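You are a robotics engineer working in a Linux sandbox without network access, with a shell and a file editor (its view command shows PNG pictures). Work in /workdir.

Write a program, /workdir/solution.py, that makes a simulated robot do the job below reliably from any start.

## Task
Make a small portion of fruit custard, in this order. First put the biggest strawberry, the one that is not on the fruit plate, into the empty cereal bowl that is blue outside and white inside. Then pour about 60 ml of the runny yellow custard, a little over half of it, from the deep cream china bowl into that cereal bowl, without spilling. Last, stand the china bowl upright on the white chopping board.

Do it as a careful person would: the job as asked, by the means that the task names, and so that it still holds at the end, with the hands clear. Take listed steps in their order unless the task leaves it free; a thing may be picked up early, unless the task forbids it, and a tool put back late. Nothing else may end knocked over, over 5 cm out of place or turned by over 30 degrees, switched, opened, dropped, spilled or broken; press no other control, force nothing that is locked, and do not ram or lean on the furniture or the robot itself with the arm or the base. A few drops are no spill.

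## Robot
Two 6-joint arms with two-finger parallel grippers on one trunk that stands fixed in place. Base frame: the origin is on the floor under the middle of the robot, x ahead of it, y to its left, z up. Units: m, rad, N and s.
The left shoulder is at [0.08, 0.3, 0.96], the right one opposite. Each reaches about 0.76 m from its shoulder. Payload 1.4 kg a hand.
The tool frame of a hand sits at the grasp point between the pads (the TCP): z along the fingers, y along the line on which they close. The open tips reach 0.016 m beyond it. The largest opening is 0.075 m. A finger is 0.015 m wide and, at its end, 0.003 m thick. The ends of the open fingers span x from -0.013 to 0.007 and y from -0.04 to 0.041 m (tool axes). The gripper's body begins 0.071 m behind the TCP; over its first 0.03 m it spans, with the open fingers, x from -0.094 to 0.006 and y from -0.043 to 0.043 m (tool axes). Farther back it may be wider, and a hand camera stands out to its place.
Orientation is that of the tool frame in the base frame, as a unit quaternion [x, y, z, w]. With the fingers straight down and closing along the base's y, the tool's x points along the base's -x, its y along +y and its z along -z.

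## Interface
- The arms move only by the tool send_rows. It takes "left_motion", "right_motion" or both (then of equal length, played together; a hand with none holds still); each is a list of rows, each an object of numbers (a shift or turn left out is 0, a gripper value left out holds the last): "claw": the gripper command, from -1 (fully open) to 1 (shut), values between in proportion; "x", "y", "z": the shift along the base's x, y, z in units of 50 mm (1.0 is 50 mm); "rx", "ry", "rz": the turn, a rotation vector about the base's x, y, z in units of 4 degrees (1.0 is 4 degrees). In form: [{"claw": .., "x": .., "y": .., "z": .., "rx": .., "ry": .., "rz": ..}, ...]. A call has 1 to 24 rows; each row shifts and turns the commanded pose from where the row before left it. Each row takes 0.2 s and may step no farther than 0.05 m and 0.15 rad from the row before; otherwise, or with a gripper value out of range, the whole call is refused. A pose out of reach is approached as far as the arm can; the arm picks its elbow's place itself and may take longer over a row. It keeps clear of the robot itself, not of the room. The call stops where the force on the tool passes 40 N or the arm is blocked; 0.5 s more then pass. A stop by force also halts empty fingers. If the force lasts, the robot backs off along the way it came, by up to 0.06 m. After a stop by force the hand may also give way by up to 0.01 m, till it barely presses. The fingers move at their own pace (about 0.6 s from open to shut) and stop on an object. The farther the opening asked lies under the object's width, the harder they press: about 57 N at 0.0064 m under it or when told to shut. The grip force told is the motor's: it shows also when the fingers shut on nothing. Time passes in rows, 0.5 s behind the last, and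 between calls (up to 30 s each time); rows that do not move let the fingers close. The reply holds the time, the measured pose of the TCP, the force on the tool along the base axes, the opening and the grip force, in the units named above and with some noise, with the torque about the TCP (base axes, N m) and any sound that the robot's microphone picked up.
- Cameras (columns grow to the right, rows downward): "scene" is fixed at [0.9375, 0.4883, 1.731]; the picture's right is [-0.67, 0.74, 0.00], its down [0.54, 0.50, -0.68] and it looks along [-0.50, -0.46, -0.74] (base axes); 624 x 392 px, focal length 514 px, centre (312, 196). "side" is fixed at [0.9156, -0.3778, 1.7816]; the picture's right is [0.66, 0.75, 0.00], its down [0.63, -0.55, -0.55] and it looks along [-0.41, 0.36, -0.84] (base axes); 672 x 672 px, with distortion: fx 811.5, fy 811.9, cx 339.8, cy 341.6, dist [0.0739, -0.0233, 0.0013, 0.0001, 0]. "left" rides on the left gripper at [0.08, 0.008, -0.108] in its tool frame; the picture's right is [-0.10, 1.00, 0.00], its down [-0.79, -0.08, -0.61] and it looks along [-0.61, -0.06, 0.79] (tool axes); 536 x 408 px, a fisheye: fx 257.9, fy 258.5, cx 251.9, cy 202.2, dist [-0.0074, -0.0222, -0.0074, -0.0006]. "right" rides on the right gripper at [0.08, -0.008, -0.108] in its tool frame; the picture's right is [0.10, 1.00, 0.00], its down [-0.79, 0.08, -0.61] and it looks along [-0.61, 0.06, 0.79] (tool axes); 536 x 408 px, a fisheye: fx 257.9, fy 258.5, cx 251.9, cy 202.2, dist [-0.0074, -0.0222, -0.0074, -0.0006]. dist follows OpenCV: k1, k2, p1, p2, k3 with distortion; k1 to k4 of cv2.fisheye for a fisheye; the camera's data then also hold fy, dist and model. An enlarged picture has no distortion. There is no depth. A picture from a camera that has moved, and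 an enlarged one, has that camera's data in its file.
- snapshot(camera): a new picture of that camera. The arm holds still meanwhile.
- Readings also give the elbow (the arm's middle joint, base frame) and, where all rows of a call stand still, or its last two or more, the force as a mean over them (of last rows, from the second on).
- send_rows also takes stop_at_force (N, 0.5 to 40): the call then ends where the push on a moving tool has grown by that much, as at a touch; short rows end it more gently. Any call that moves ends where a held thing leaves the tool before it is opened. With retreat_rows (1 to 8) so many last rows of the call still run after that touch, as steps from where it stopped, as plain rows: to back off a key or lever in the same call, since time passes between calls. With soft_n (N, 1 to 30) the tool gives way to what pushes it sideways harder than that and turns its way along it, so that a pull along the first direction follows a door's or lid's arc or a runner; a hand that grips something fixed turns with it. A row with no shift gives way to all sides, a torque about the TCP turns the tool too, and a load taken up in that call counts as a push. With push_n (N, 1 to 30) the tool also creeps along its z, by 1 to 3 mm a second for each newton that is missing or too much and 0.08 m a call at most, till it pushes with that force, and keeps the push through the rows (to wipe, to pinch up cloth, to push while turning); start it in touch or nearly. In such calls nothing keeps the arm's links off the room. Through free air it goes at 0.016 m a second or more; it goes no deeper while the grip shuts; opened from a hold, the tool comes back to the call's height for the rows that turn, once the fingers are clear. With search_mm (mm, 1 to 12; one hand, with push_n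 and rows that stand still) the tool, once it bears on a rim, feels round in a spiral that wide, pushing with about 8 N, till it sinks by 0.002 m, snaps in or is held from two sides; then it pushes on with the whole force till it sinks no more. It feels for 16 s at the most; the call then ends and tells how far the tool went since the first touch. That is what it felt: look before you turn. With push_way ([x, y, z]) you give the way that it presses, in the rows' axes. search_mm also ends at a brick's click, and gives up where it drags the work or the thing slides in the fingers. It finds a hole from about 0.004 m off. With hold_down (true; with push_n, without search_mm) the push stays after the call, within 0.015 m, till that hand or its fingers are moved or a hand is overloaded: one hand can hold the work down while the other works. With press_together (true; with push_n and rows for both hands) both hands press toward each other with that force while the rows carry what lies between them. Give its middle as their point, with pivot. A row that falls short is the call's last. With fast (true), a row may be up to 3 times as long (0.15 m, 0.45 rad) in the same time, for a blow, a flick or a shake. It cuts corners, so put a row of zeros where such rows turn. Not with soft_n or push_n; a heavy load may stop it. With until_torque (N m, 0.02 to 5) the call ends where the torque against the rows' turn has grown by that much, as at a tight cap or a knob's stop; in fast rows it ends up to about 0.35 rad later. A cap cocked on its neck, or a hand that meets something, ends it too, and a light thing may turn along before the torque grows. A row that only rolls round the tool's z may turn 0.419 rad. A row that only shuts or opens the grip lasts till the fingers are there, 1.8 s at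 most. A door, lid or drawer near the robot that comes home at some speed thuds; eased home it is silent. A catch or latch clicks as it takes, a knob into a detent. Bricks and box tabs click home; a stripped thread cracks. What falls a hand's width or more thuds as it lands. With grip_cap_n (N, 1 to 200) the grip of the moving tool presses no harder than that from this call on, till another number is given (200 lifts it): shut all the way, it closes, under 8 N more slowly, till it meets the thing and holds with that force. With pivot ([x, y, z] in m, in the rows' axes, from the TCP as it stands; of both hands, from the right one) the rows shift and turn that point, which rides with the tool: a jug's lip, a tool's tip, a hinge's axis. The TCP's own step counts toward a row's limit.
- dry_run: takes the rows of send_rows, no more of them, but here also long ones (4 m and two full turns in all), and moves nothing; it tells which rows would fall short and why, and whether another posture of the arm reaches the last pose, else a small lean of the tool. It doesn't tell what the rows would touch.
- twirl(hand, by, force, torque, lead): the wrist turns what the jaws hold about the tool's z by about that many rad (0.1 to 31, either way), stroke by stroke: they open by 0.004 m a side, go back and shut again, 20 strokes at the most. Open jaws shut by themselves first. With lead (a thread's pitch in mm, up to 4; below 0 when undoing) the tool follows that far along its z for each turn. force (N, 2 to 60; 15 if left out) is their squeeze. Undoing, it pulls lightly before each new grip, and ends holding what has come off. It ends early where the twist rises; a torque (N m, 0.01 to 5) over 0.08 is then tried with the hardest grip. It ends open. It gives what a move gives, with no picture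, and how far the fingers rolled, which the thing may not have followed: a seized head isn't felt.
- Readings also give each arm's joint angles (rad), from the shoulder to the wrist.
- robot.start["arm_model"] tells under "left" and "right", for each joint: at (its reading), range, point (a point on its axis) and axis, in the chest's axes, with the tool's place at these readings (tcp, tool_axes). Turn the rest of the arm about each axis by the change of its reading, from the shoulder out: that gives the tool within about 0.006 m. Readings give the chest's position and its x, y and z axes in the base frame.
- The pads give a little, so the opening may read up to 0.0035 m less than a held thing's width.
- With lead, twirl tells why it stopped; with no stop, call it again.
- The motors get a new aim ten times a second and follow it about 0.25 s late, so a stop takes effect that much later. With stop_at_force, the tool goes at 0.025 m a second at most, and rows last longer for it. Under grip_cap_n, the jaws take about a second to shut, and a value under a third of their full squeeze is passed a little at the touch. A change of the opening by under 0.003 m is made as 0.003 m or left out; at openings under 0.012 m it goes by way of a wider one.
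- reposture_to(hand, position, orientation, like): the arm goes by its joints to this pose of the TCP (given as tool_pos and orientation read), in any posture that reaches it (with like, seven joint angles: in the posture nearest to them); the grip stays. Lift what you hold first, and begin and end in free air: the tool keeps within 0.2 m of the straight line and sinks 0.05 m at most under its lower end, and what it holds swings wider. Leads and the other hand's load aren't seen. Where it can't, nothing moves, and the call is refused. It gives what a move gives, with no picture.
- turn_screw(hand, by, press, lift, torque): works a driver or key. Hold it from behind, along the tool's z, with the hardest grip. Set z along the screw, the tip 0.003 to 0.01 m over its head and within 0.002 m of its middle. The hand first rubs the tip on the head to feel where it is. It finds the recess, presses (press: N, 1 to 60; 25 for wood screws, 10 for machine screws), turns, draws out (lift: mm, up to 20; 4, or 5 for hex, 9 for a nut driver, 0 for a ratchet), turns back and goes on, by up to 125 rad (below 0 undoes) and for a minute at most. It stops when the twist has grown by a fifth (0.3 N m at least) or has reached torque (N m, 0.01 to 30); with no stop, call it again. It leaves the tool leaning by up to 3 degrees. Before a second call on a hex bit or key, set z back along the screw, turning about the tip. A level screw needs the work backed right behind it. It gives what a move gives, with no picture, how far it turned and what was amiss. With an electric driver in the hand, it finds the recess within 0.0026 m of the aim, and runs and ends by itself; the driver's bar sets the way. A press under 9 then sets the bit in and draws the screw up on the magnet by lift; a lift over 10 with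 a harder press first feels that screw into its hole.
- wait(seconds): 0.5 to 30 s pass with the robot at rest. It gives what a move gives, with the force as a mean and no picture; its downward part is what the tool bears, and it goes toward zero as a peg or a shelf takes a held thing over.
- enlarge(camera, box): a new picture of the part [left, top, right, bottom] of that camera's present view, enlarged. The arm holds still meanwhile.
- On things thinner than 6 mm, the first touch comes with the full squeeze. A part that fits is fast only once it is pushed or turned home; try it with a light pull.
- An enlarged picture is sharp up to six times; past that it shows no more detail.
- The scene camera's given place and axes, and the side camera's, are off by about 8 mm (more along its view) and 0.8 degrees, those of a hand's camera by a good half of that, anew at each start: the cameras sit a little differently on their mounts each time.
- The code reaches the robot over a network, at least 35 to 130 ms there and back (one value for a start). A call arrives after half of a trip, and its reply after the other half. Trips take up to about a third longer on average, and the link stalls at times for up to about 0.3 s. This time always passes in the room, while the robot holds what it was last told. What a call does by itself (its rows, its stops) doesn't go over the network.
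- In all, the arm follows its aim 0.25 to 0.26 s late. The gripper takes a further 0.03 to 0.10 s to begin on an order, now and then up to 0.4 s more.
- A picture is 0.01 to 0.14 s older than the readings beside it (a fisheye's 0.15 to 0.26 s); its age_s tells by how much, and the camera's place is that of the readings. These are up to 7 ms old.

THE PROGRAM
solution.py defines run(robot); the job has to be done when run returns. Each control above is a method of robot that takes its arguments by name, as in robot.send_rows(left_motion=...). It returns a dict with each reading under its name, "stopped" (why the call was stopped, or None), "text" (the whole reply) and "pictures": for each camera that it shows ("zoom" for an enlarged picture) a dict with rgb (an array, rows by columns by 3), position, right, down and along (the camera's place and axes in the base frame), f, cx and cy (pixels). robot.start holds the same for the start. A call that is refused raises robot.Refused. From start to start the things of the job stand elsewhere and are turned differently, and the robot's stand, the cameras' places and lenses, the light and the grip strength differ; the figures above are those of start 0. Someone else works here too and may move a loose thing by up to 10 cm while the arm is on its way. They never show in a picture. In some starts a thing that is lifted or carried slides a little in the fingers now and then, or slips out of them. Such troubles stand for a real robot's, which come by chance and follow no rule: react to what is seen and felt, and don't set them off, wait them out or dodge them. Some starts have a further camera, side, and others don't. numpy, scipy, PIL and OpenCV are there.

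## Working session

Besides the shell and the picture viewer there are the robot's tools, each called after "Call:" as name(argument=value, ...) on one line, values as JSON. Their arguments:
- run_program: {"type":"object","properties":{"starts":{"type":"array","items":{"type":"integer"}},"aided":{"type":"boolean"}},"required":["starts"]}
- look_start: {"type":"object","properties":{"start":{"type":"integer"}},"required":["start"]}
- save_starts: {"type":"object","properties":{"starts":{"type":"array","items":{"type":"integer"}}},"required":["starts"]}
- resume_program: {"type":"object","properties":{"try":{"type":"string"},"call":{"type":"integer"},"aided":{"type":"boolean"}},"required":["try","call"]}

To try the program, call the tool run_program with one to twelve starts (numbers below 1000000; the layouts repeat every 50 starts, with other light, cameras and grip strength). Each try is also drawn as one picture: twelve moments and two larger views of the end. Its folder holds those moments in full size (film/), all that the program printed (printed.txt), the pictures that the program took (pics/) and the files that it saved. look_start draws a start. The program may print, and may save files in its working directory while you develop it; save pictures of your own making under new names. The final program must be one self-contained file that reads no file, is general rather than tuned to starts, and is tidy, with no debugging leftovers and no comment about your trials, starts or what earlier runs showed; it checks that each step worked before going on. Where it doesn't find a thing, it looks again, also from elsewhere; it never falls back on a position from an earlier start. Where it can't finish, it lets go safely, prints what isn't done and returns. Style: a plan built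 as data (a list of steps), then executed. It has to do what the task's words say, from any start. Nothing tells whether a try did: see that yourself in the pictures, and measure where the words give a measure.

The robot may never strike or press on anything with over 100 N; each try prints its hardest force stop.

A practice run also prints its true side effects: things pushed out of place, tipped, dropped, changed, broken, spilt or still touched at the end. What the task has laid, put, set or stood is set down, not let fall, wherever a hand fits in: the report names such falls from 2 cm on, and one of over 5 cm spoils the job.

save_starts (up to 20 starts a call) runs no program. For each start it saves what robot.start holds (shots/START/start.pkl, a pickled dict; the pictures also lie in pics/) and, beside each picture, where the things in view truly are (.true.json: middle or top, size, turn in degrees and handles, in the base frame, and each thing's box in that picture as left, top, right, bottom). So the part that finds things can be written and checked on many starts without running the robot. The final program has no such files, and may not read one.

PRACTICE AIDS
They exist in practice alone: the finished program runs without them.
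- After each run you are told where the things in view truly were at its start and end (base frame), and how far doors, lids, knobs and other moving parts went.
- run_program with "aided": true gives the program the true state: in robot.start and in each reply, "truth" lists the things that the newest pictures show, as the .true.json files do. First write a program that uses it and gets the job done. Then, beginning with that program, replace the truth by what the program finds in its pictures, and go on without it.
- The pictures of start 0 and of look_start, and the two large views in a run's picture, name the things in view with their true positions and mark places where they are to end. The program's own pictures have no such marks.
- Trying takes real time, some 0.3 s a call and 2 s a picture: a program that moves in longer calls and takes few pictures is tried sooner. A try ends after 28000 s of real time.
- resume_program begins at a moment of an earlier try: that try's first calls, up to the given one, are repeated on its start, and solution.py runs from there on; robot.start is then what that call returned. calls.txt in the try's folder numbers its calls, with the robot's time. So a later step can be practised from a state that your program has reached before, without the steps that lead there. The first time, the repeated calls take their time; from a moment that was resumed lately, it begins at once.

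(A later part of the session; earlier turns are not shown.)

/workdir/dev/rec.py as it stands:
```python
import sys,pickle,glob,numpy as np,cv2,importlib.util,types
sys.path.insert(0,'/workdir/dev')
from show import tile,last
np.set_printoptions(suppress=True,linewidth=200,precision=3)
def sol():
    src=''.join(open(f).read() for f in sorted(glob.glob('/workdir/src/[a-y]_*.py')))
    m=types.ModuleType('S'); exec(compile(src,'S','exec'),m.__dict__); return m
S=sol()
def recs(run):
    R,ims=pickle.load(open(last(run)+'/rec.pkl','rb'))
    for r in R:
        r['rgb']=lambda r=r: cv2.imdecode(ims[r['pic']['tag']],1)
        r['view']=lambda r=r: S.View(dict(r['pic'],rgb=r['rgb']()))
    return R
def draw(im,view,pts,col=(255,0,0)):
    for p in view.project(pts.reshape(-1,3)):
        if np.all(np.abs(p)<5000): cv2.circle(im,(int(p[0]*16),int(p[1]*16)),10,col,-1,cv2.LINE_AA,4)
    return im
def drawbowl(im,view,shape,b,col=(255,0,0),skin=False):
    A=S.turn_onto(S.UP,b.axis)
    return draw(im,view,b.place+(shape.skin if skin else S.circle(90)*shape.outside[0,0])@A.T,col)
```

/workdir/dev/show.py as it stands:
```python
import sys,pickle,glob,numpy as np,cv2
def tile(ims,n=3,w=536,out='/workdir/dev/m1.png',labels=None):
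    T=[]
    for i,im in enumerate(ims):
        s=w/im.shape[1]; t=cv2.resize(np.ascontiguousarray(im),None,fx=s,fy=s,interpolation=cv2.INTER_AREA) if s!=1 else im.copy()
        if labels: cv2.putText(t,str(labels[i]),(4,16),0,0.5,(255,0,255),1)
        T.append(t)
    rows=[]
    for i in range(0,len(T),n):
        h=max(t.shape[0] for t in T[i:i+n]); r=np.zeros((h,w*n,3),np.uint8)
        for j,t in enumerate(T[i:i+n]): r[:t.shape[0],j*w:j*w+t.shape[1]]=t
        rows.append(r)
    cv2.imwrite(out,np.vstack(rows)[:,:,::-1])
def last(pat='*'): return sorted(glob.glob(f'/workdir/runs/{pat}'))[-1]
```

```bash
cd /workdir/runs; awk '/STEP pour/{f=1} f' 022_start224/log.txt | cut -c1-190 | head -30; echo; awk '/STEP pour/{f=1} f' 022_start831/log.txt | cut -c1-230 | head -60
```

```text
  54.3 STEP pour 60 ml of custard into the cereal bowl call 34
  55.9   swing (calls 35-35) right at [276.9 -298.1 1019.9] dq [-0. -0.  0.  0. -0. -0.]
  55.9      find_china 036_scene None
  55.9      find_china 037_side [862.6 -41.2 918.9] tilt 5.6 sup 0.65 err [358.6 209.8 -32.1] truetilt 0
  55.9   before open [276.9 -298.1 1019.9] w 0.0495  TRUE big straw [590.0 -46.0 926.0] tilt 0  TRUE china [504.0 -251.0 926.0] tilt 0  TRUE cereal bowl [574.0 -57.0 934.0] tilt 0
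  59.2   swing (calls 39-39) right at [277.7 -298.1 1018.6] dq [-0.  0.  0.  0. -0. -0.]
  59.2      find_china 040_scene [904.7 -97.9 874.4] tilt 11.2 sup 0.62 err [400.7 153.1 -76.6] truetilt 0
  59.2      find_china 041_side [863.7 -40.8 917.5] tilt 6.2 sup 0.67 err [359.7 210.2 -33.5] truetilt 0
  59.2   before open [277.7 -298.1 1018.6] w 0.0367  TRUE big straw [590.0 -46.0 926.0] tilt 0  TRUE china [504.0 -251.0 926.0] tilt 0  TRUE cereal bowl [574.0 -57.0 934.0] tilt 0
  61.9   swing (calls 43-43) right at [279.3 -297.5 1018.8] dq [-0.    0.    0.   -0.01 -0.   -0.  ]
  61.9      find_china 044_scene None
  61.9      find_china 045_side [862.2 -41.4 919.3] tilt 5.5 sup 0.63 err [358.2 209.6 -31.7] truetilt 0
  61.9   before open [279.3 -297.5 1018.8] w 0.0367  TRUE big straw [590.0 -46.0 926.0] tilt 0  TRUE china [504.0 -251.0 926.0] tilt 0  TRUE cereal bowl [574.0 -57.0 934.0] tilt 0
  64.6   swing (calls 47-47) right at [279.3 -297.8 1018.9] dq [-0.  0.  0. -0. -0. -0.]
  64.6      find_china 048_scene [926.1 368.2 950.9] tilt 10.6 sup 0.56 err [422.1 619.2 -0.1] truetilt 0
  64.6      find_china 049_side [862.8 -41.2 918.6] tilt 6.0 sup 0.66 err [358.8 209.8 -32.4] truetilt 0
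  64.6   before open [279.3 -297.8 1018.9] w 0.0367  TRUE big straw [590.0 -46.0 926.0] tilt 0  TRUE china [504.0 -251.0 926.0] tilt 0  TRUE cereal bowl [574.0 -57.0 934.0] tilt 0
  67.4   swing (calls 51-51) right at [278.2 -297.3 1019.4] dq [ 0.01 -0.    0.   -0.    0.01  0.  ]
  67.4      find_china 052_scene [899.8 -93.3 878.6] tilt 11.0 sup 0.57 err [395.8 157.7 -72.4] truetilt 0
  67.4      find_china 053_side [864.8 -40.3 916.2] tilt 6.8 sup 0.68 err [360.8 210.7 -34.8] truetilt 0
  67.4   before open [278.2 -297.3 1019.4] w 0.0367  TRUE big straw [590.0 -46.0 926.0] tilt 0  TRUE china [504.0 -251.0 926.0] tilt 0  TRUE cereal bowl [574.0 -57.0 934.0] tilt 0
  70.1   swing (calls 55-55) right at [278.3 -298.0 1019.3] dq [ 0. -0.  0. -0.  0.  0.]
  70.1      find_china 056_scene [903.0 -95.9 876.1] tilt 11.1 sup 0.57 err [399.0 155.1 -74.9] truetilt 0
  70.1      find_china 057_side [863.2 -41.0 918.2] tilt 6.0 sup 0.68 err [359.2 210.0 -32.8] truetilt 0
  70.1   before open [278.3 -298.0 1019.3] w 0.0367  TRUE big straw [590.0 -46.0 926.0] tilt 0  TRUE china [504.0 -251.0 926.0] tilt 0  TRUE cereal bowl [574.0 -57.0 934.0] tilt 0
  72.9   swing (calls 59-59) right at [278.0 -298.0 1019.3] dq [-0. -0.  0.  0.  0.  0.]
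  72.9      find_china 060_scene None
  72.9      find_china 061_side [862.8 -41.2 918.7] tilt 5.9 sup 0.66 err [358.8 209.8 -32.3] truetilt 0
  72.9   before open [278.0 -298.0 1019.3] w 0.0367  TRUE big straw [590.0 -46.0 926.0] tilt 0  TRUE china [504.0 -251.0 926.0] tilt 0  TRUE cereal bowl [574.0 -57.0 934.0] tilt 0
  74.8 STEP result False

  57.6 STEP pour 60 ml of custard into the cereal bowl call 42
  59.0   swing (calls 43-43) right at [269.9 -244.6 1029.9] dq [-0. -0.  0. -0.  0.  0.]
  59.0      find_china 044_scene [464.9 -338.8 966.1] tilt 0.6 sup 0.99 err [10.9 -14.8 15.1] truetilt 0
  59.0      find_china 045_side [458.4 -316.4 956.9] tilt 0.6 sup 0.63 err [4.4 7.6 5.9] truetilt 0
  59.0   before open [269.9 -244.6 1029.9] w 0.0490  TRUE big straw [552.0 26.0 927.0] tilt 13  TRUE china [454.0 -324.0 926.0] tilt 0  TRUE cereal bowl [539.0 11.0 934.0] tilt 0
  61.4     rim_grip_pose [430.8 -370.2 935.0] pitch 58 roll 19 rel [-26.1 -41.5 -16.0]
  63.8   swing (calls 47-47) right at [387.4 -360.8 1014.0] dq [ 0.    0.   -0.    0.    0.   -0.01]
  64.6   settle (calls 48-48) right to [387.5 -362.0 1015.0] miss [-0.0 0.5 -0.7] [ 0.3  0.1 -0.2] elbow 2.36
  64.6      find_china 049_right [453.3 -323.9 946.0] tilt 1.9 sup 0.92 err [-0.7 0.1 -5.0] truetilt 0
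  64.6   level_by (calls 50-49) right lean [-0.6 -1.7  0.3] shift [0.0 0.0 3.4]
  64.6     rim_grip_pose [430.0 -365.5 935.0] pitch 58 roll 19 rel [-25.5 -41.8 -16.0]
  67.6   settle (calls 50-51) right to [406.2 -361.3 979.0] miss [-0.6 -0.7 0.6] [-0.3 -0.  -0. ] elbow 2.42
  67.6      find_china 052_right [455.6 -321.7 950.0] tilt 0.6 sup 0.82 err [1.6 2.3 -1.0] truetilt 0
  67.6   level_by (calls 53-52) right lean [-0.9 -1.5  0.8] shift [0.0 0.0 4.0]
  67.6     rim_grip_pose [430.4 -363.4 935.0] pitch 58 roll 19 rel [-25.3 -42.0 -16.0]
  69.0   settle (calls 53-53) right to [406.5 -359.3 979.0] miss [0.3 1.1 0.1] [0.3 0.1 0.1] elbow 2.42
  71.0   come_down (calls 54-54) miss [0.5 0.7 0.1]
  72.4    WIDTH call 55 send_rows 0.036 -> 0.007 [0.4311, -0.3628, 0.9306]
  72.4   shut (calls 55-55) right at [431.1 -362.8 934.6] width 0.0070 force 52.2 TRUE big straw [552.0 26.0 927.0] tilt 13 TRUE china [452.0 -322.0 927.0] tilt 4
  75.2    WIDTH call 57 send_rows 0.007 -> 0.0067 [0.4238, -0.3621, 0.9321]
  75.2    MOVED china [-5.0 0.0 -1.0] call 57 send_rows hand [0.4238, -0.3621, 0.9321]
  76.6    MOVED china [0.0 0.0 4.0] call 58 send_rows hand [0.4245, -0.3625, 0.9364]
  78.1    WIDTH call 59 send_rows 0.0067 -> 0.0084 [0.4375, -0.3641, 0.9568]
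  80.1    WIDTH call 60 send_rows 0.0084 -> 0.0052 [0.4347, -0.3638, 0.9431]
  85.8   X settle Trouble('the right hand does not get to its place')
  85.8      find_cereal 065_left [531.5 14.1 965.7] tilt 0.5 sup 1.00 err [-7.5 3.1 -2.3] truetilt 0
  85.8   level_by (calls 66-65) left lean [-1.3 -1.  -0.5] shift [0.0 0.0 -8.8]
  85.8      fit_cereal 066_left [533.7 11.2 963.8] tilt 0.5 sup 0.99 err [-5.3 0.2 -4.2] truetilt 0
  92.1    MOVED big straw [8.0 37.0 0.0] call 67 send_rows hand [0.5239, -0.1278, 0.9565]
  92.1    MOVED cereal bowl [7.0 38.0 0.0] call 67 send_rows hand [0.5239, -0.1278, 0.9565]
  93.3    MOVED big straw [6.0 23.0 0.0] call 68 send_rows hand [0.5406, -0.1043, 0.9634]
  93.3    MOVED cereal bowl [6.0 22.0 0.0] call 68 send_rows hand [0.5406, -0.1043, 0.9634]
  93.3    MOVED board [-2.0 12.0 0.0] call 68 send_rows hand [0.5406, -0.1043, 0.9634]
  95.1    MOVED cereal bowl [10.0 12.0 10.0] call 69 send_rows hand [0.5669, -0.0847, 0.9951]
  96.1    MOVED cereal bowl [-4.0 -7.0 -10.0] call 70 send_rows hand [0.5757, -0.0844, 1.0154]
  97.8   settle (calls 67-72) right to [571.9 -89.1 1022.0] miss [0.7 2.0 9.1] [ 0.5 -1.3  0. ] elbow 1.48 trail [-48.0 -38.7 -61.5] [-31.3 -15.2 -54.6] [-5.0 4.4 -22.9] [3.8 4.7 -2.6] [3.1 4.7 3.8]
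  97.8      find_cereal 073_left [553.1 75.9 969.6] tilt 2.2 sup 0.91 err [-4.9 -0.1 1.6] truetilt 0
  97.8   level_by (calls 74-73) left lean [-0.5  0.8 -1.7] shift [0.0 0.0 -12.6]
  99.5   shut (calls 74-74) left at [532.4 129.6 1148.1] width 0.0009 force 0.1 TRUE big straw [572.0 90.0 927.0] tilt 8 TRUE china [568.0 -33.0 1006.0] tilt 1
 100.7   swing (calls 75-75) left at [547.3 180.4 1138.7] dq [ 0.    0.   -0.    0.01 -0.    0.01]
 100.7      find_cereal 076_left [553.2 73.1 968.9] tilt 0.8 sup 0.97 err [-4.8 -2.9 0.9] truetilt 0
 100.7   level_by (calls 77-76) left lean [-0.8  0.2 -1.2] shift [0.0 0.0 -12.1]
 100.7      fit_cereal 077_left [554.3 73.2 963.2] tilt 0.8 sup 0.99 err [-3.7 -2.8 -4.8] truetilt 0
 100.7      find_china 078_left [559.8 -33.9 1029.2] tilt 0.8 sup 0.84 err [-8.2 -0.9 -1.8] truetilt 1
 100.7   aim (calls 65-78) LOOSE grip [14.9 45.6 9.5] [-0.787  0.332 -0.52 ] target [541.8 5.2 968.0] yaw 63 lip 45 lean [-0.9 -1.5  0.8] TRUE cereal bowl [558.0 76.0 934.0] tilt 0
 100.7     standing_pose [447.9 -369.7 952.5] pitch 59 roll 19 rel 
 108.3   settle (calls 79-80) right to [400.8 -361.2 1039.5] miss [-1.9 1.2 3.4] [ 0.5 -0.1  0.1] elbow 2.18
 112.6   settle (calls 82-82) right to [447.9 -369.7 970.5] miss [-1.6 0.2 -2.6] [-0.4  0.1 -0.1] elbow 2.30
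 119.5   touch_down (calls 83-89) z-h 15 13 7 3 -2 -4 -4 -3 TRUE china [463.0 -322.0 926.0] tilt 1
 119.5   before open [452.4 -370.3 949.2] w 0.0052  TRUE big straw [572.0 90.0 927.0] tilt 8  TRUE china [463.0 -322.0 926.0] tilt 1  TRUE cereal bowl [558.0 76.0 934.0] tilt 0
 120.5    WIDTH call 90 send_rows 0.0052 -> 0.0351 [0.454, -0.3699, 0.9471]
 122.8   settle (calls 91-91) right to [430.7 -366.4 989.2] miss [3.3 1.2 1.6] [ 0.7 -0.7  0.3] elbow 2.32
 126.2   swing (calls 93-93) right at [269.6 -245.4 1035.9] dq [-0.   -0.01 -0.    0.   -0.01 -0.02]
 126.2      find_china 094_scene [474.1 -336.4 966.5] tilt 0.4 sup 0.99 err [11.1 -15.4 15.5] truetilt 0
 126.2      find_china 095_side [467.7 -318.9 953.9] tilt 0.2 sup 0.98 err [4.7 2.1 2.9] truetilt 0
 126.2   before open [269.6 -245.4 1035.9] w 0.0351  TRUE big straw [572.0 90.0 927.0] tilt 8  TRUE china [463.0 -321.0 926.0] tilt 0  TRUE cereal bowl [558.0 76.0 934.0] tilt 0
 128.3    WIDTH call 96 send_rows 0.0351 -> 0.038 [0.2692, -0.2455, 1.032]
 128.3     rim_grip_pose [440.5 -367.9 935.0] pitch 58 roll 19 rel [-25.7 -41.7 -16.0]
 130.8   swing (calls 97-97) right at [396.1 -356.6 1017.8] dq [ 0.01 -0.   -0.02  0.03  0.01 -0.  ]
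 131.6   settle (calls 98-98) right to [397.2 -360.2 1015.0] miss [0.0 -1.2 1.2] [-0.  -0.2 -0.4] elbow 2.32
```

View /workdir/runs/022_start831/film.png

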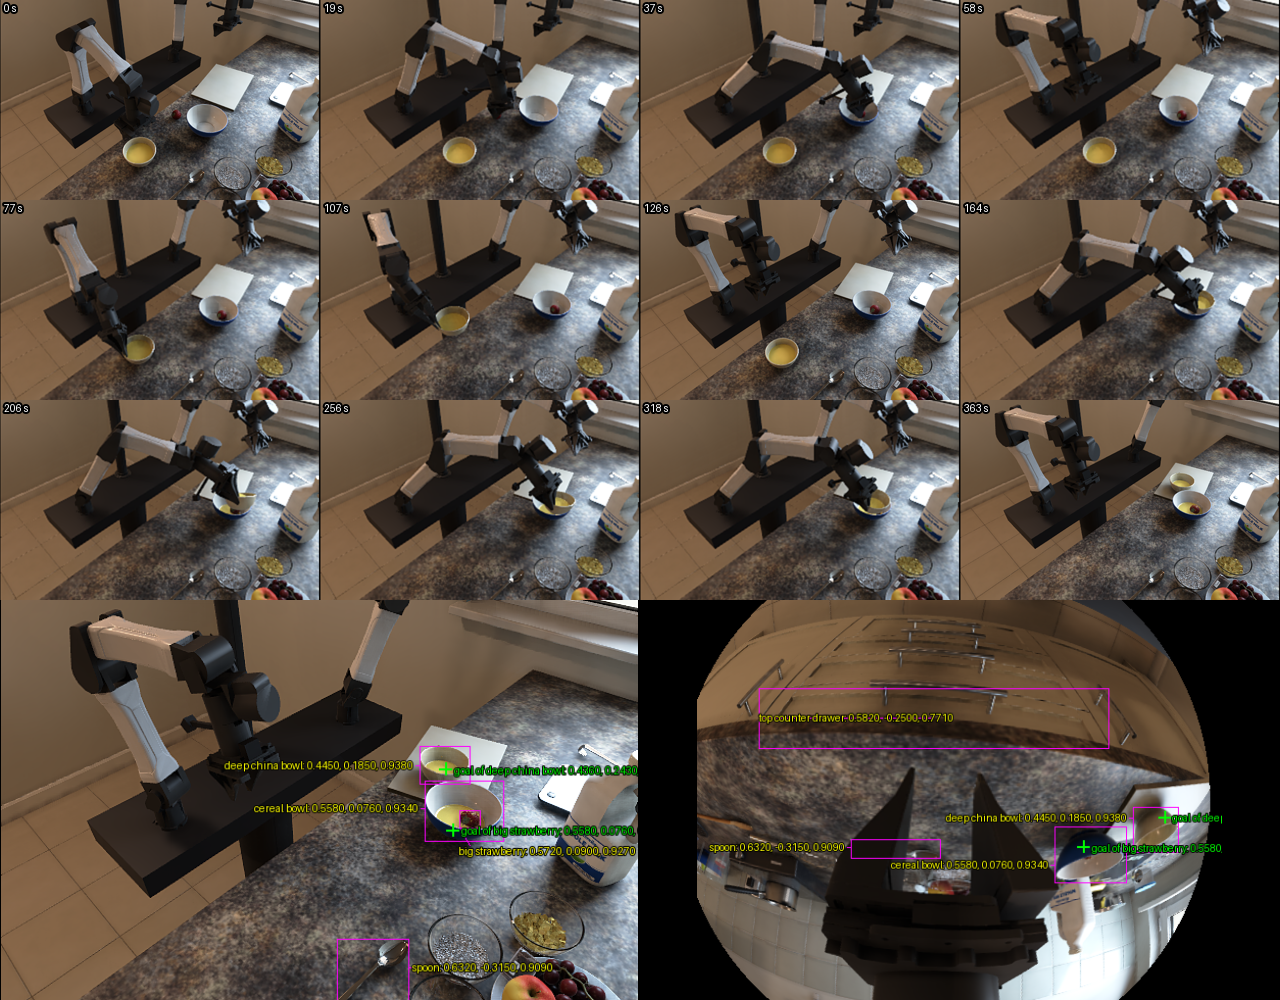

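```bash
cd /workdir/runs; awk '/STEP pour/{f=1} f' 022_start325/log.txt | grep -v "find_\|level_by\|rim_grip_pose" | cut -c1-210 | head -48; awk '$1>240 && $1<262' 022_start325/log.txt | cut -c1-210
```

```text
  74.8 STEP pour 60 ml of custard into the cereal bowl call 47
  76.1   swing (calls 48-48) right at [259.8 -378.4 1016.5] dq [ 0.   -0.    0.02 -0.    0.01 -0.  ]
  76.1   before open [259.8 -378.4 1016.5] w 0.0000  TRUE big straw [659.0 -11.0 927.0] tilt 82  TRUE china [436.0 -203.0 926.0] tilt 0  TRUE cereal bowl [655.0 15.0 934.0] tilt 0
  77.9    WIDTH call 51 send_rows 0.0 -> 0.0382 [0.2597, -0.3785, 1.025]
  80.7   swing (calls 52-52) right at [385.8 -253.8 1020.1] dq [-0.    0.   -0.01  0.    0.   -0.01]
  81.4   settle (calls 53-53) right to [383.5 -253.9 1015.0] miss [1.0 0.8 1.0] [-0.  -0.3 -0. ] elbow 2.39
  83.3   settle (calls 55-55) right to [399.1 -253.1 979.0] miss [-1.2 -1.1 3.3] [-0.3 -0.2  0.1] elbow 2.46
  84.6   settle (calls 57-57) right to [399.5 -254.3 979.0] miss [-0.8 0.4 -2.8] [ 0.2  0.5 -0. ] elbow 2.46
  86.6   come_down (calls 58-58) miss [2.0 0.6 1.1]
  88.1    WIDTH call 59 send_rows 0.0382 -> 0.0068 [0.4253, -0.2504, 0.9442]
  88.1   shut (calls 59-59) right at [425.3 -250.4 935.8] width 0.0068 force 52.2 TRUE big straw [659.0 -11.0 927.0] tilt 82 TRUE china [433.0 -203.0 927.0] tilt 3
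  89.5    MOVED china [-4.0 -1.0 -1.0] call 60 send_rows hand [0.4216, -0.2506, 0.9444]
  92.2    MOVED china [1.0 -1.0 4.0] call 62 send_rows hand [0.4195, -0.2522, 0.9498]
  95.8    WIDTH call 64 send_rows 0.0068 -> 0.0 [0.4095, -0.252, 1.0315]
  95.8    ! call 64 stopped in row 6 (right hand): the held thing left the tool; the commanded pose is now the measured one ['stopped in row 6 (right hand): the held thing left the tool; the commanded pose is n
  95.8   X settle Trouble('the right arm was stopped: stopped in row 6 (right hand): the held thing left the tool; the commanded pose is now the measured one')
  99.2   swing (calls 66-66) right at [262.1 -378.2 1026.7] dq [ 0.    0.   -0.02  0.02 -0.    0.01]
  99.2   before open [262.1 -378.2 1026.7] w 0.0000  TRUE big straw [659.0 -11.0 927.0] tilt 82  TRUE china [424.0 -216.0 926.0] tilt 0  TRUE cereal bowl [655.0 15.0 934.0] tilt 0
 101.1    WIDTH call 69 send_rows 0.0 -> 0.0382 [0.2622, -0.3782, 1.0351]
 103.5   swing (calls 70-70) right at [371.7 -268.3 1017.2] dq [-0.02  0.01 -0.01  0.01 -0.02 -0.02]
 104.3   settle (calls 71-71) right to [370.1 -265.2 1015.0] miss [0.9 0.6 0.6] [-0.1 -0.2  0. ] elbow 2.40
 106.2   settle (calls 73-73) right to [386.3 -265.6 979.0] miss [-1.9 0.9 1.7] [ 0.1 -0.5 -0.2] elbow 2.51
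 107.5   settle (calls 75-75) right to [386.6 -266.2 979.0] miss [-0.1 -0.4 -1.9] [-0.1  0.2 -0.3] elbow 2.51
 109.4   come_down (calls 76-76) miss [1.4 -0.2 1.8]
 110.8    WIDTH call 77 send_rows 0.0382 -> 0.0068 [0.4122, -0.2639, 0.9438]
 110.8   shut (calls 77-77) right at [412.2 -263.9 936.8] width 0.0068 force 52.1 TRUE big straw [659.0 -11.0 927.0] tilt 82 TRUE china [422.0 -216.0 927.0] tilt 5
 112.2    MOVED china [-4.0 -1.0 0.0] call 78 send_rows hand [0.409, -0.2644, 0.9442]
 113.5    MOVED china [-5.0 -1.0 0.0] call 79 send_rows hand [0.4048, -0.2644, 0.945]
 114.9    MOVED china [3.0 -1.0 3.0] call 80 send_rows hand [0.408, -0.2653, 0.9486]
 116.2    WIDTH call 81 send_rows 0.0068 -> 0.0036 [0.4177, -0.264, 0.9696]
 118.6    WIDTH call 82 send_rows 0.0036 -> 0.0 [0.3937, -0.2653, 1.0216]
 118.6    ! call 82 stopped in row 6 (right hand): the held thing left the tool; the commanded pose is now the measured one ['stopped in row 6 (right hand): the held thing left the tool; the commanded pose is n
 118.6   X settle Trouble('the right arm was stopped: stopped in row 6 (right hand): the held thing left the tool; the commanded pose is now the measured one')
 122.2   swing (calls 84-84) right at [263.9 -378.5 1025.8] dq [ 0.    0.   -0.02  0.01 -0.    0.01]
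 122.2   before open [263.9 -378.5 1025.8] w 0.0000  TRUE big straw [659.0 -11.0 927.0] tilt 82  TRUE china [403.0 -228.0 926.0] tilt 0  TRUE cereal bowl [655.0 15.0 934.0] tilt 0
 123.8    WIDTH call 87 send_rows 0.0 -> 0.0382 [0.2642, -0.3792, 1.0335]
 126.2   swing (calls 88-88) right at [346.8 -275.9 1017.7] dq [-0.01 -0.   -0.01  0.02 -0.02 -0.01]
 127.0   settle (calls 89-89) right to [348.2 -275.5 1015.0] miss [0.2 0.0 0.3] [ 0.1 -0.3 -0. ] elbow 2.45
 128.8   settle (calls 91-91) right to [364.3 -276.7 979.0] miss [-0.2 0.1 2.1] [ 0.2 -0.4 -0.2] elbow 2.55
 130.0   settle (calls 93-93) right to [364.6 -277.2 979.0] miss [0.9 -0.6 -0.9] [-0.   0.2 -0.2] elbow 2.55
 132.0   come_down (calls 94-94) miss [0.4 -0.3 0.3]
 133.5    WIDTH call 95 send_rows 0.0382 -> 0.0068 [0.3894, -0.275, 0.9432]
 133.5    MOVED china [-4.0 0.0 1.0] call 95 send_rows hand [0.3894, -0.275, 0.9432]
 133.5   shut (calls 95-95) right at [389.4 -275.0 935.2] width 0.0068 force 51.9 TRUE big straw [659.0 -11.0 927.0] tilt 82 TRUE china [399.0 -228.0 927.0] tilt 4
 134.9    MOVED china [-5.0 -1.0 -1.0] call 96 send_rows hand [0.3849, -0.2749, 0.9435]
 141.3   settle (calls 100-100) right to [341.7 -278.6 1022.2] miss [4.5 -0.0 1.0] [-0.  -0.7 -0.3] elbow 2.42
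 141.3      fit_cereal 102_left [653.2 19.6 965.9] tilt 0.6 sup 0.93 err [-1.8 4.6 -2.1] truetilt 0
 147.5    WIDTH call 103 send_rows 0.0068 -> 0.0065 [0.5902, -0.1375, 1.0328]
 242.5   swing (calls 185-185) right at [358.9 -276.8 1016.4] dq [-0.01  0.01 -0.01  0.01 -0.02 -0.01]
 243.2   settle (calls 186-186) right to [357.6 -275.9 1015.0] miss [0.5 1.2 1.0] [-0.1 -0.   0. ] elbow 2.42
 243.2      find_china 187_right [411.5 -227.2 951.6] tilt 0.2 sup 0.93 err [-1.5 0.8 0.6] truetilt 0
 243.2   level_by (calls 188-187) right lean [ 1.2  0.7 -2.4] shift [0.0 0.0 -8.9]
 243.2     rim_grip_pose [397.8 -274.0 935.0] pitch 58 roll 19 rel [-13.7 -47.0 -16.0]
 245.1   settle (calls 188-188) right to [373.7 -275.8 979.0] miss [-1.0 0.7 2.9] [ 0.  -0.7 -0. ] elbow 2.53
 245.1      find_china 189_right [412.1 -229.4 950.1] tilt 0.1 sup 0.91 err [-0.9 -1.4 -0.9] truetilt 0
 245.1   level_by (calls 190-189) right lean [ 1.3  0.7 -2.5] shift [0.0 0.0 -7.8]
 245.1     rim_grip_pose [398.0 -276.4 935.0] pitch 58 roll 19 rel [-14.1 -46.9 -16.0]
 246.4   settle (calls 190-190) right to [373.8 -278.0 979.0] miss [0.2 -0.2 -0.6] [ 0.1  0.2 -0.3] elbow 2.53
 248.4   come_down (calls 191-191) miss [0.2 -1.0 0.3]
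 249.9    WIDTH call 192 send_rows 0.0382 -> 0.0076 [0.399, -0.2768, 0.9426]
 249.9   shut (calls 192-192) right at [399.0 -276.8 934.8] width 0.0076 force 51.8 TRUE big straw [659.0 -11.0 927.0] tilt 82 TRUE china [410.0 -230.0 927.0] tilt 5
 251.3    MOVED china [-6.0 -1.0 0.0] call 193 send_rows hand [0.3937, -0.2771, 0.9433]
 258.2    WIDTH call 197 send_rows 0.0076 -> 0.0 [0.3615, -0.2785, 1.0468]
 258.2    ! call 197 stopped in row 9 (right hand): the held thing left the tool; the commanded pose is now the measured one ['heard: crash', 'stopped in row 9 (right hand): the held thing left the tool; the co
 258.2   X settle Trouble('the right arm was stopped: stopped in row 9 (right hand): the held thing left the tool; the commanded pose is now the measured one')
 260.7   swing (calls 198-198) right at [262.7 -378.5 1020.7] dq [ 0.01 -0.    0.01 -0.    0.01  0.01]
 260.7      find_china 199_scene None
 260.7      find_china 200_side [698.7 -740.0 887.8] tilt 9.9 sup 0.59 err [-7266.3 6353.0 60841.8] truetilt 43
 260.7   before open [262.7 -378.5 1020.7] w 0.0000  TRUE big straw [659.0 -11.0 927.0] tilt 82  TRUE china [7965.0 -7093.0 -59979.0] tilt 43  TRUE cereal bowl [655.0 15.0 934.0] tilt 0
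```

View /workdir/runs/022_start325/film.png

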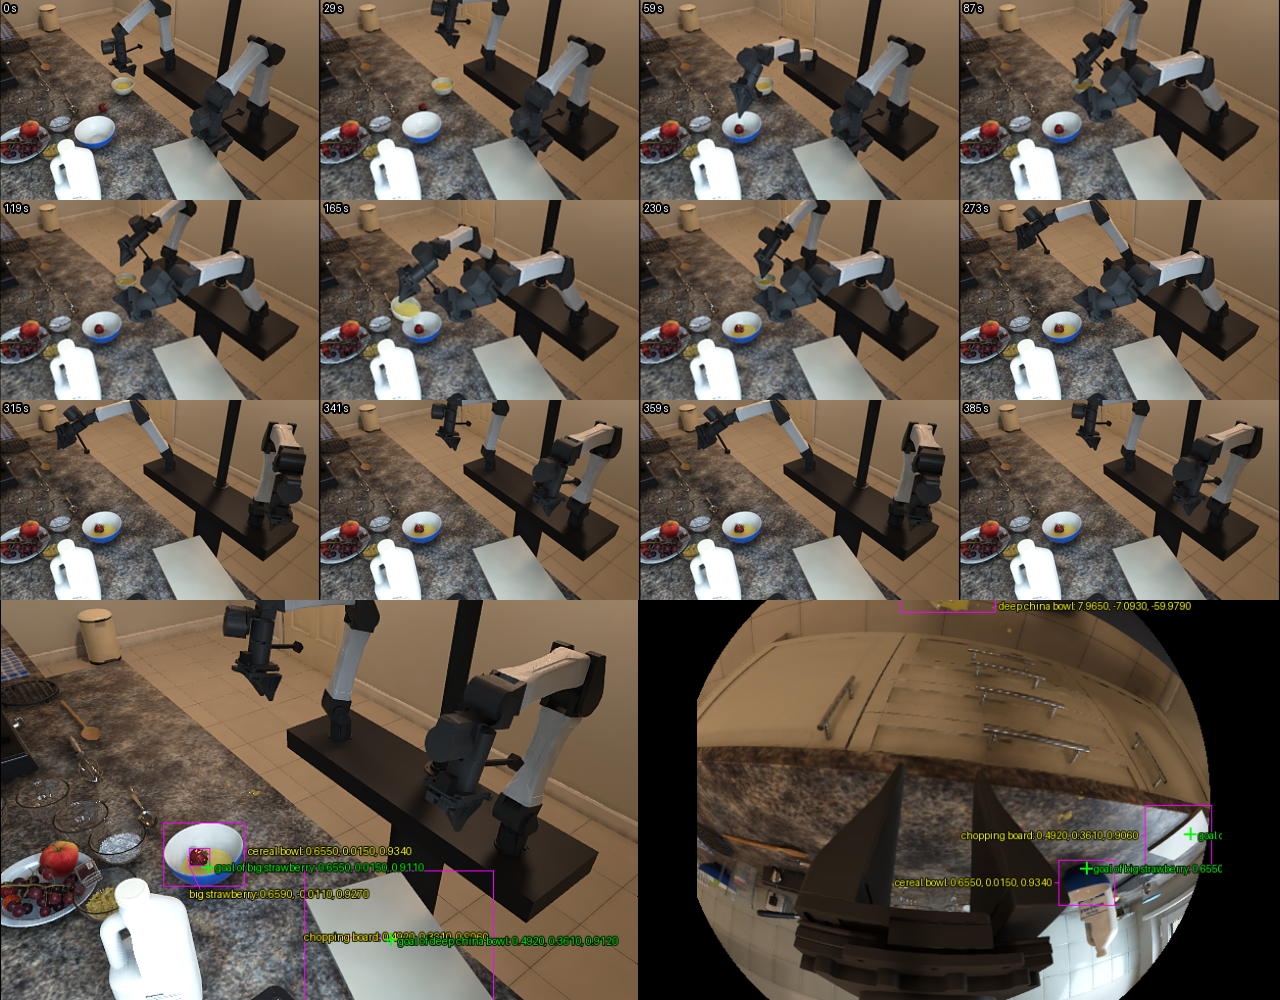

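```bash
cd /workdir/dev; head -12 ../runs/022_start224/log.txt | cut -c1-160; cat > t32.py <<'EOF'
from rec import *
R=[r for r in recs('022_start224') if r['f']=='find_china']
ims=[cv2.resize(r['rgb'](),None,fx=s,fy=s) for r,s in ((R[2],1.2),(R[3],0.7))]
h=max(i.shape[0] for i in ims)
cv2.imwrite('m1.png',np.hstack([np.pad(i,((0,h-i.shape[0]),(0,0),(0,0))) for i in ims])[...,::-1])
EOF
python t32.py
```

```text
   0.0 STEP find the things call 0
   0.0      find_board 001_scene [492.0 308.0 912.0] tilt 90.0 sup 0.54 err [-7.0 18.0 0.0] truetilt 0
   0.0      find_board 002_side [500.0 284.0 912.0] tilt 90.0 sup 0.89 err [1.0 -6.0 0.0] truetilt 0
   0.0      find_berry 001_scene [427.0 -126.1 918.5] tilt 0.0 sup 1.00 err [-15.0 21.9 0.5] truetilt 0
   0.0      find_berry 002_side [437.3 -156.5 918.5] tilt 0.0 sup 1.00 err [-4.7 -8.5 0.5] truetilt 0
   0.0      find_cereal 001_scene [559.2 -32.6 972.0] tilt 0.5 sup 1.00 err [-14.8 24.4 4.0] truetilt 0
   0.0      find_cereal 002_side [570.3 -64.6 973.2] tilt 0.3 sup 1.00 err [-3.7 -7.6 5.2] truetilt 0
   0.0      find_china 001_scene [490.4 -223.5 954.7] tilt 1.0 sup 0.97 err [-13.6 27.5 3.7] truetilt 0
   0.0      find_china 002_side None
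   0.0 STEP result True
   0.0 STEP put the strawberry into the cereal bowl call 2
   0.0   before open [307.9 -297.8 885.0] w 0.0749  TRUE big straw [442.0 -148.0 918.0] tilt 0  TRUE china [504.0 -251.0 926.0] tilt 0  TRUE cereal bowl [574.0 
```

View /workdir/dev/m1.png

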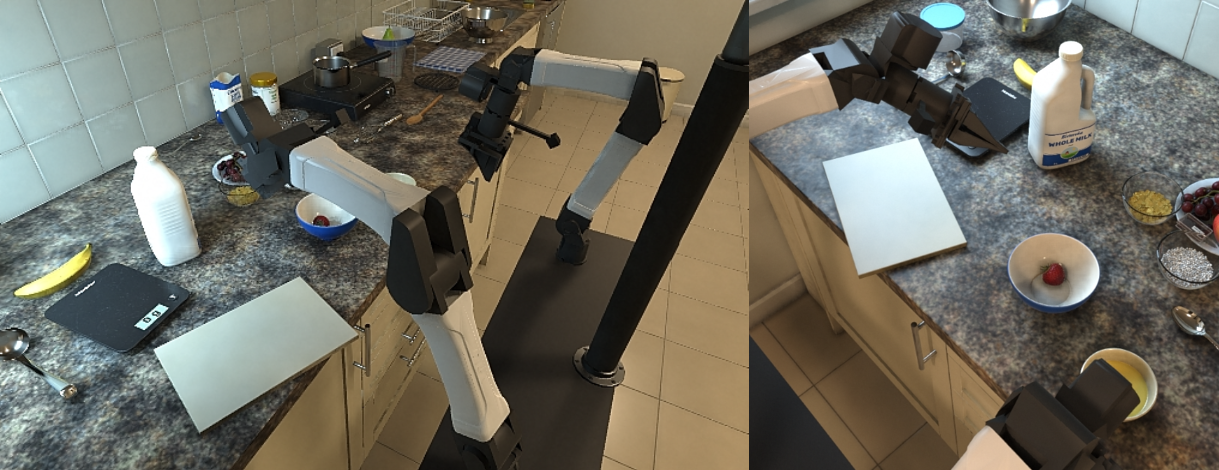

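Call:
save_starts(starts=[100,151,202,253,304,355,406,457,508,559,610,661,712,763,814,865,916,967,1018,1069])

```text
shots/100: start.pkl, pics/000_scene.true.json, pics/000_right.true.json, pics/000_left.true.json, pics/000_side.true.json
shots/151: start.pkl, pics/000_scene.true.json, pics/000_right.true.json, pics/000_left.true.json, pics/000_side.true.json
shots/202: start.pkl, pics/000_scene.true.json, pics/000_right.true.json, pics/000_left.true.json, pics/000_side.true.json
shots/253: start.pkl, pics/000_scene.true.json, pics/000_right.true.json, pics/000_left.true.json, pics/000_side.true.json
shots/304: start.pkl, pics/000_scene.true.json, pics/000_right.true.json, pics/000_left.true.json, pics/000_side.true.json
shots/355: start.pkl, pics/000_scene.true.json, pics/000_right.true.json, pics/000_left.true.json, pics/000_side.true.json
shots/406: start.pkl, pics/000_scene.true.json, pics/000_right.true.json, pics/000_left.true.json, pics/000_side.true.json
shots/457: start.pkl, pics/000_scene.true.json, pics/000_right.true.json, pics/000_left.true.json, pics/000_side.true.json
shots/508: start.pkl, pics/000_scene.true.json, pics/000_right.true.json, pics/000_left.true.json, pics/000_side.true.json
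shots/559: start.pkl, pics/000_scene.true.json, pics/000_right.true.json, pics/000_left.true.json, pics/000_side.true.json
shots/610: start.pkl, pics/000_scene.true.json, pics/000_right.true.json, pics/000_left.true.json, pics/000_side.true.json
shots/661: start.pkl, pics/000_scene.true.json, pics/000_right.true.json, pics/000_left.true.json, pics/000_side.true.json
shots/712: start.pkl, pics/000_scene.true.json, pics/000_right.true.json, pics/000_left.true.json, pics/000_side.true.json
shots/763: start.pkl, pics/000_scene.true.json, pics/000_right.true.json, pics/000_left.true.json, pics/000_side.true.json
shots/814: start.pkl, pics/000_scene.true.json, pics/000_right.true.json, pics/000_left.true.json, pics/000_side.true.json
shots/865: start.pkl, pics/000_scene.true.json, pics/000_right.true.json, pics/000_left.true.json, pics/000_side.true.json
shots/916: start.pkl, pics/000_scene.true.json, pics/000_right.true.json, pics/000_left.true.json, pics/000_side.true.json
shots/967: start.pkl, pics/000_scene.true.json, pics/000_right.true.json, pics/000_left.true.json, pics/000_side.true.json
shots/1018: start.pkl, pics/000_scene.true.json, pics/000_right.true.json, pics/000_left.true.json, pics/000_side.true.json
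shots/1069: start.pkl, pics/000_scene.true.json, pics/000_right.true.json, pics/000_left.true.json, pics/000_side.true.json
```

Call:
save_starts(starts=[1120,1171,1222,1273,1324,1375,1426,1477,1528,1579,1630,1681,1733,1784,1835,1886,1937,1988,2039,224])

```text
shots/1120: start.pkl, pics/000_scene.true.json, pics/000_right.true.json, pics/000_left.true.json, pics/000_side.true.json
shots/1171: start.pkl, pics/000_scene.true.json, pics/000_right.true.json, pics/000_left.true.json, pics/000_side.true.json
shots/1222: start.pkl, pics/000_scene.true.json, pics/000_right.true.json, pics/000_left.true.json, pics/000_side.true.json
shots/1273: start.pkl, pics/000_scene.true.json, pics/000_right.true.json, pics/000_left.true.json, pics/000_side.true.json
shots/1324: start.pkl, pics/000_scene.true.json, pics/000_right.true.json, pics/000_left.true.json, pics/000_side.true.json
shots/1375: start.pkl, pics/000_scene.true.json, pics/000_right.true.json, pics/000_left.true.json, pics/000_side.true.json
shots/1426: start.pkl, pics/000_scene.true.json, pics/000_right.true.json, pics/000_left.true.json, pics/000_side.true.json
shots/1477: start.pkl, pics/000_scene.true.json, pics/000_right.true.json, pics/000_left.true.json, pics/000_side.true.json
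shots/1528: start.pkl, pics/000_scene.true.json, pics/000_right.true.json, pics/000_left.true.json, pics/000_side.true.json
shots/1579: start.pkl, pics/000_scene.true.json, pics/000_right.true.json, pics/000_left.true.json, pics/000_side.true.json
shots/1630: start.pkl, pics/000_scene.true.json, pics/000_right.true.json, pics/000_left.true.json, pics/000_side.true.json
shots/1681: start.pkl, pics/000_scene.true.json, pics/000_right.true.json, pics/000_left.true.json, pics/000_side.true.json
shots/1733: start.pkl, pics/000_scene.true.json, pics/000_right.true.json, pics/000_left.true.json, pics/000_side.true.json
shots/1784: start.pkl, pics/000_scene.true.json, pics/000_right.true.json, pics/000_left.true.json, pics/000_side.true.json
shots/1835: start.pkl, pics/000_scene.true.json, pics/000_right.true.json, pics/000_left.true.json, pics/000_side.true.json
shots/1886: start.pkl, pics/000_scene.true.json, pics/000_right.true.json, pics/000_left.true.json, pics/000_side.true.json
shots/1937: start.pkl, pics/000_scene.true.json, pics/000_right.true.json, pics/000_left.true.json, pics/000_side.true.json
shots/1988: start.pkl, pics/000_scene.true.json, pics/000_right.true.json, pics/000_left.true.json, pics/000_side.true.json
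shots/2039: start.pkl, pics/000_scene.true.json, pics/000_right.true.json, pics/000_left.true.json, pics/000_side.true.json
shots/224: start.pkl, pics/000_scene.true.json, pics/000_right.true.json, pics/000_left.true.json, pics/000_side.true.json
```

```bash
cd /workdir/dev; cat kin.py | head -30
```

```text
import numpy as np, pickle, json, glob, os
from scipy.spatial.transform import Rotation as Rot
J=[0,1,3,4,5,6]
def skew(a): return np.array([[0,-a[2],a[1]],[a[2],0,-a[0]],[-a[1],a[0],0]])
class Arm:
    def __init__(s,start,side):
        m=start['arm_model'][side]; c=np.array(start['chest position'])
        s.at=np.array(m['at'])[J]; s.lo,s.hi=np.array(m['range'])[J].T
        s.pt=np.array(m['point'])[J]+c; ax=np.array(m['axis'])[J]; s.ax=ax/np.linalg.norm(ax,axis=1)[:,None]
        s.tcp=np.array(m['tcp'])+c; s.R0=Rot.from_matrix(np.array(m['tool_axes']).T).as_matrix()
        s.K=[skew(a) for a in s.ax]; s.K2=[k@k for k in s.K]
    def fk(s,q):
        R=np.eye(3); t=np.zeros(3); P=np.empty((6,3)); A=np.empty((6,3))
        for i in range(6):
            P[i]=R@s.pt[i]+t; A[i]=R@s.ax[i]
            d=q[i]-s.at[i]
            R=R@(np.eye(3)+np.sin(d)*s.K[i]+(1-np.cos(d))*s.K2[i]); t=P[i]-R@s.pt[i]
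        return R@s.tcp+t,R@s.R0,P,A
    def ik(s,p,R,q=None,it=40,m=0.0):
        q=s.at.copy() if q is None else q.copy()
        for _ in range(it):
            pp,RR,P,A=s.fk(q)
            E=R@RR.T
            e=np.r_[p-pp,0.2*Rot.from_matrix(E).as_rotvec()]
            if e@e<1e-8: break
            Jm=np.vstack([np.cross(A,pp-P).T,0.2*A.T])
            dq=np.linalg.solve(Jm.T@Jm+1e-4*np.eye(6),Jm.T@e)
            dq*=min(1,0.5/np.abs(dq).max())
            q=np.clip(q+dq,s.lo+m,s.hi-m)
        return q,np.linalg.norm(e)
```

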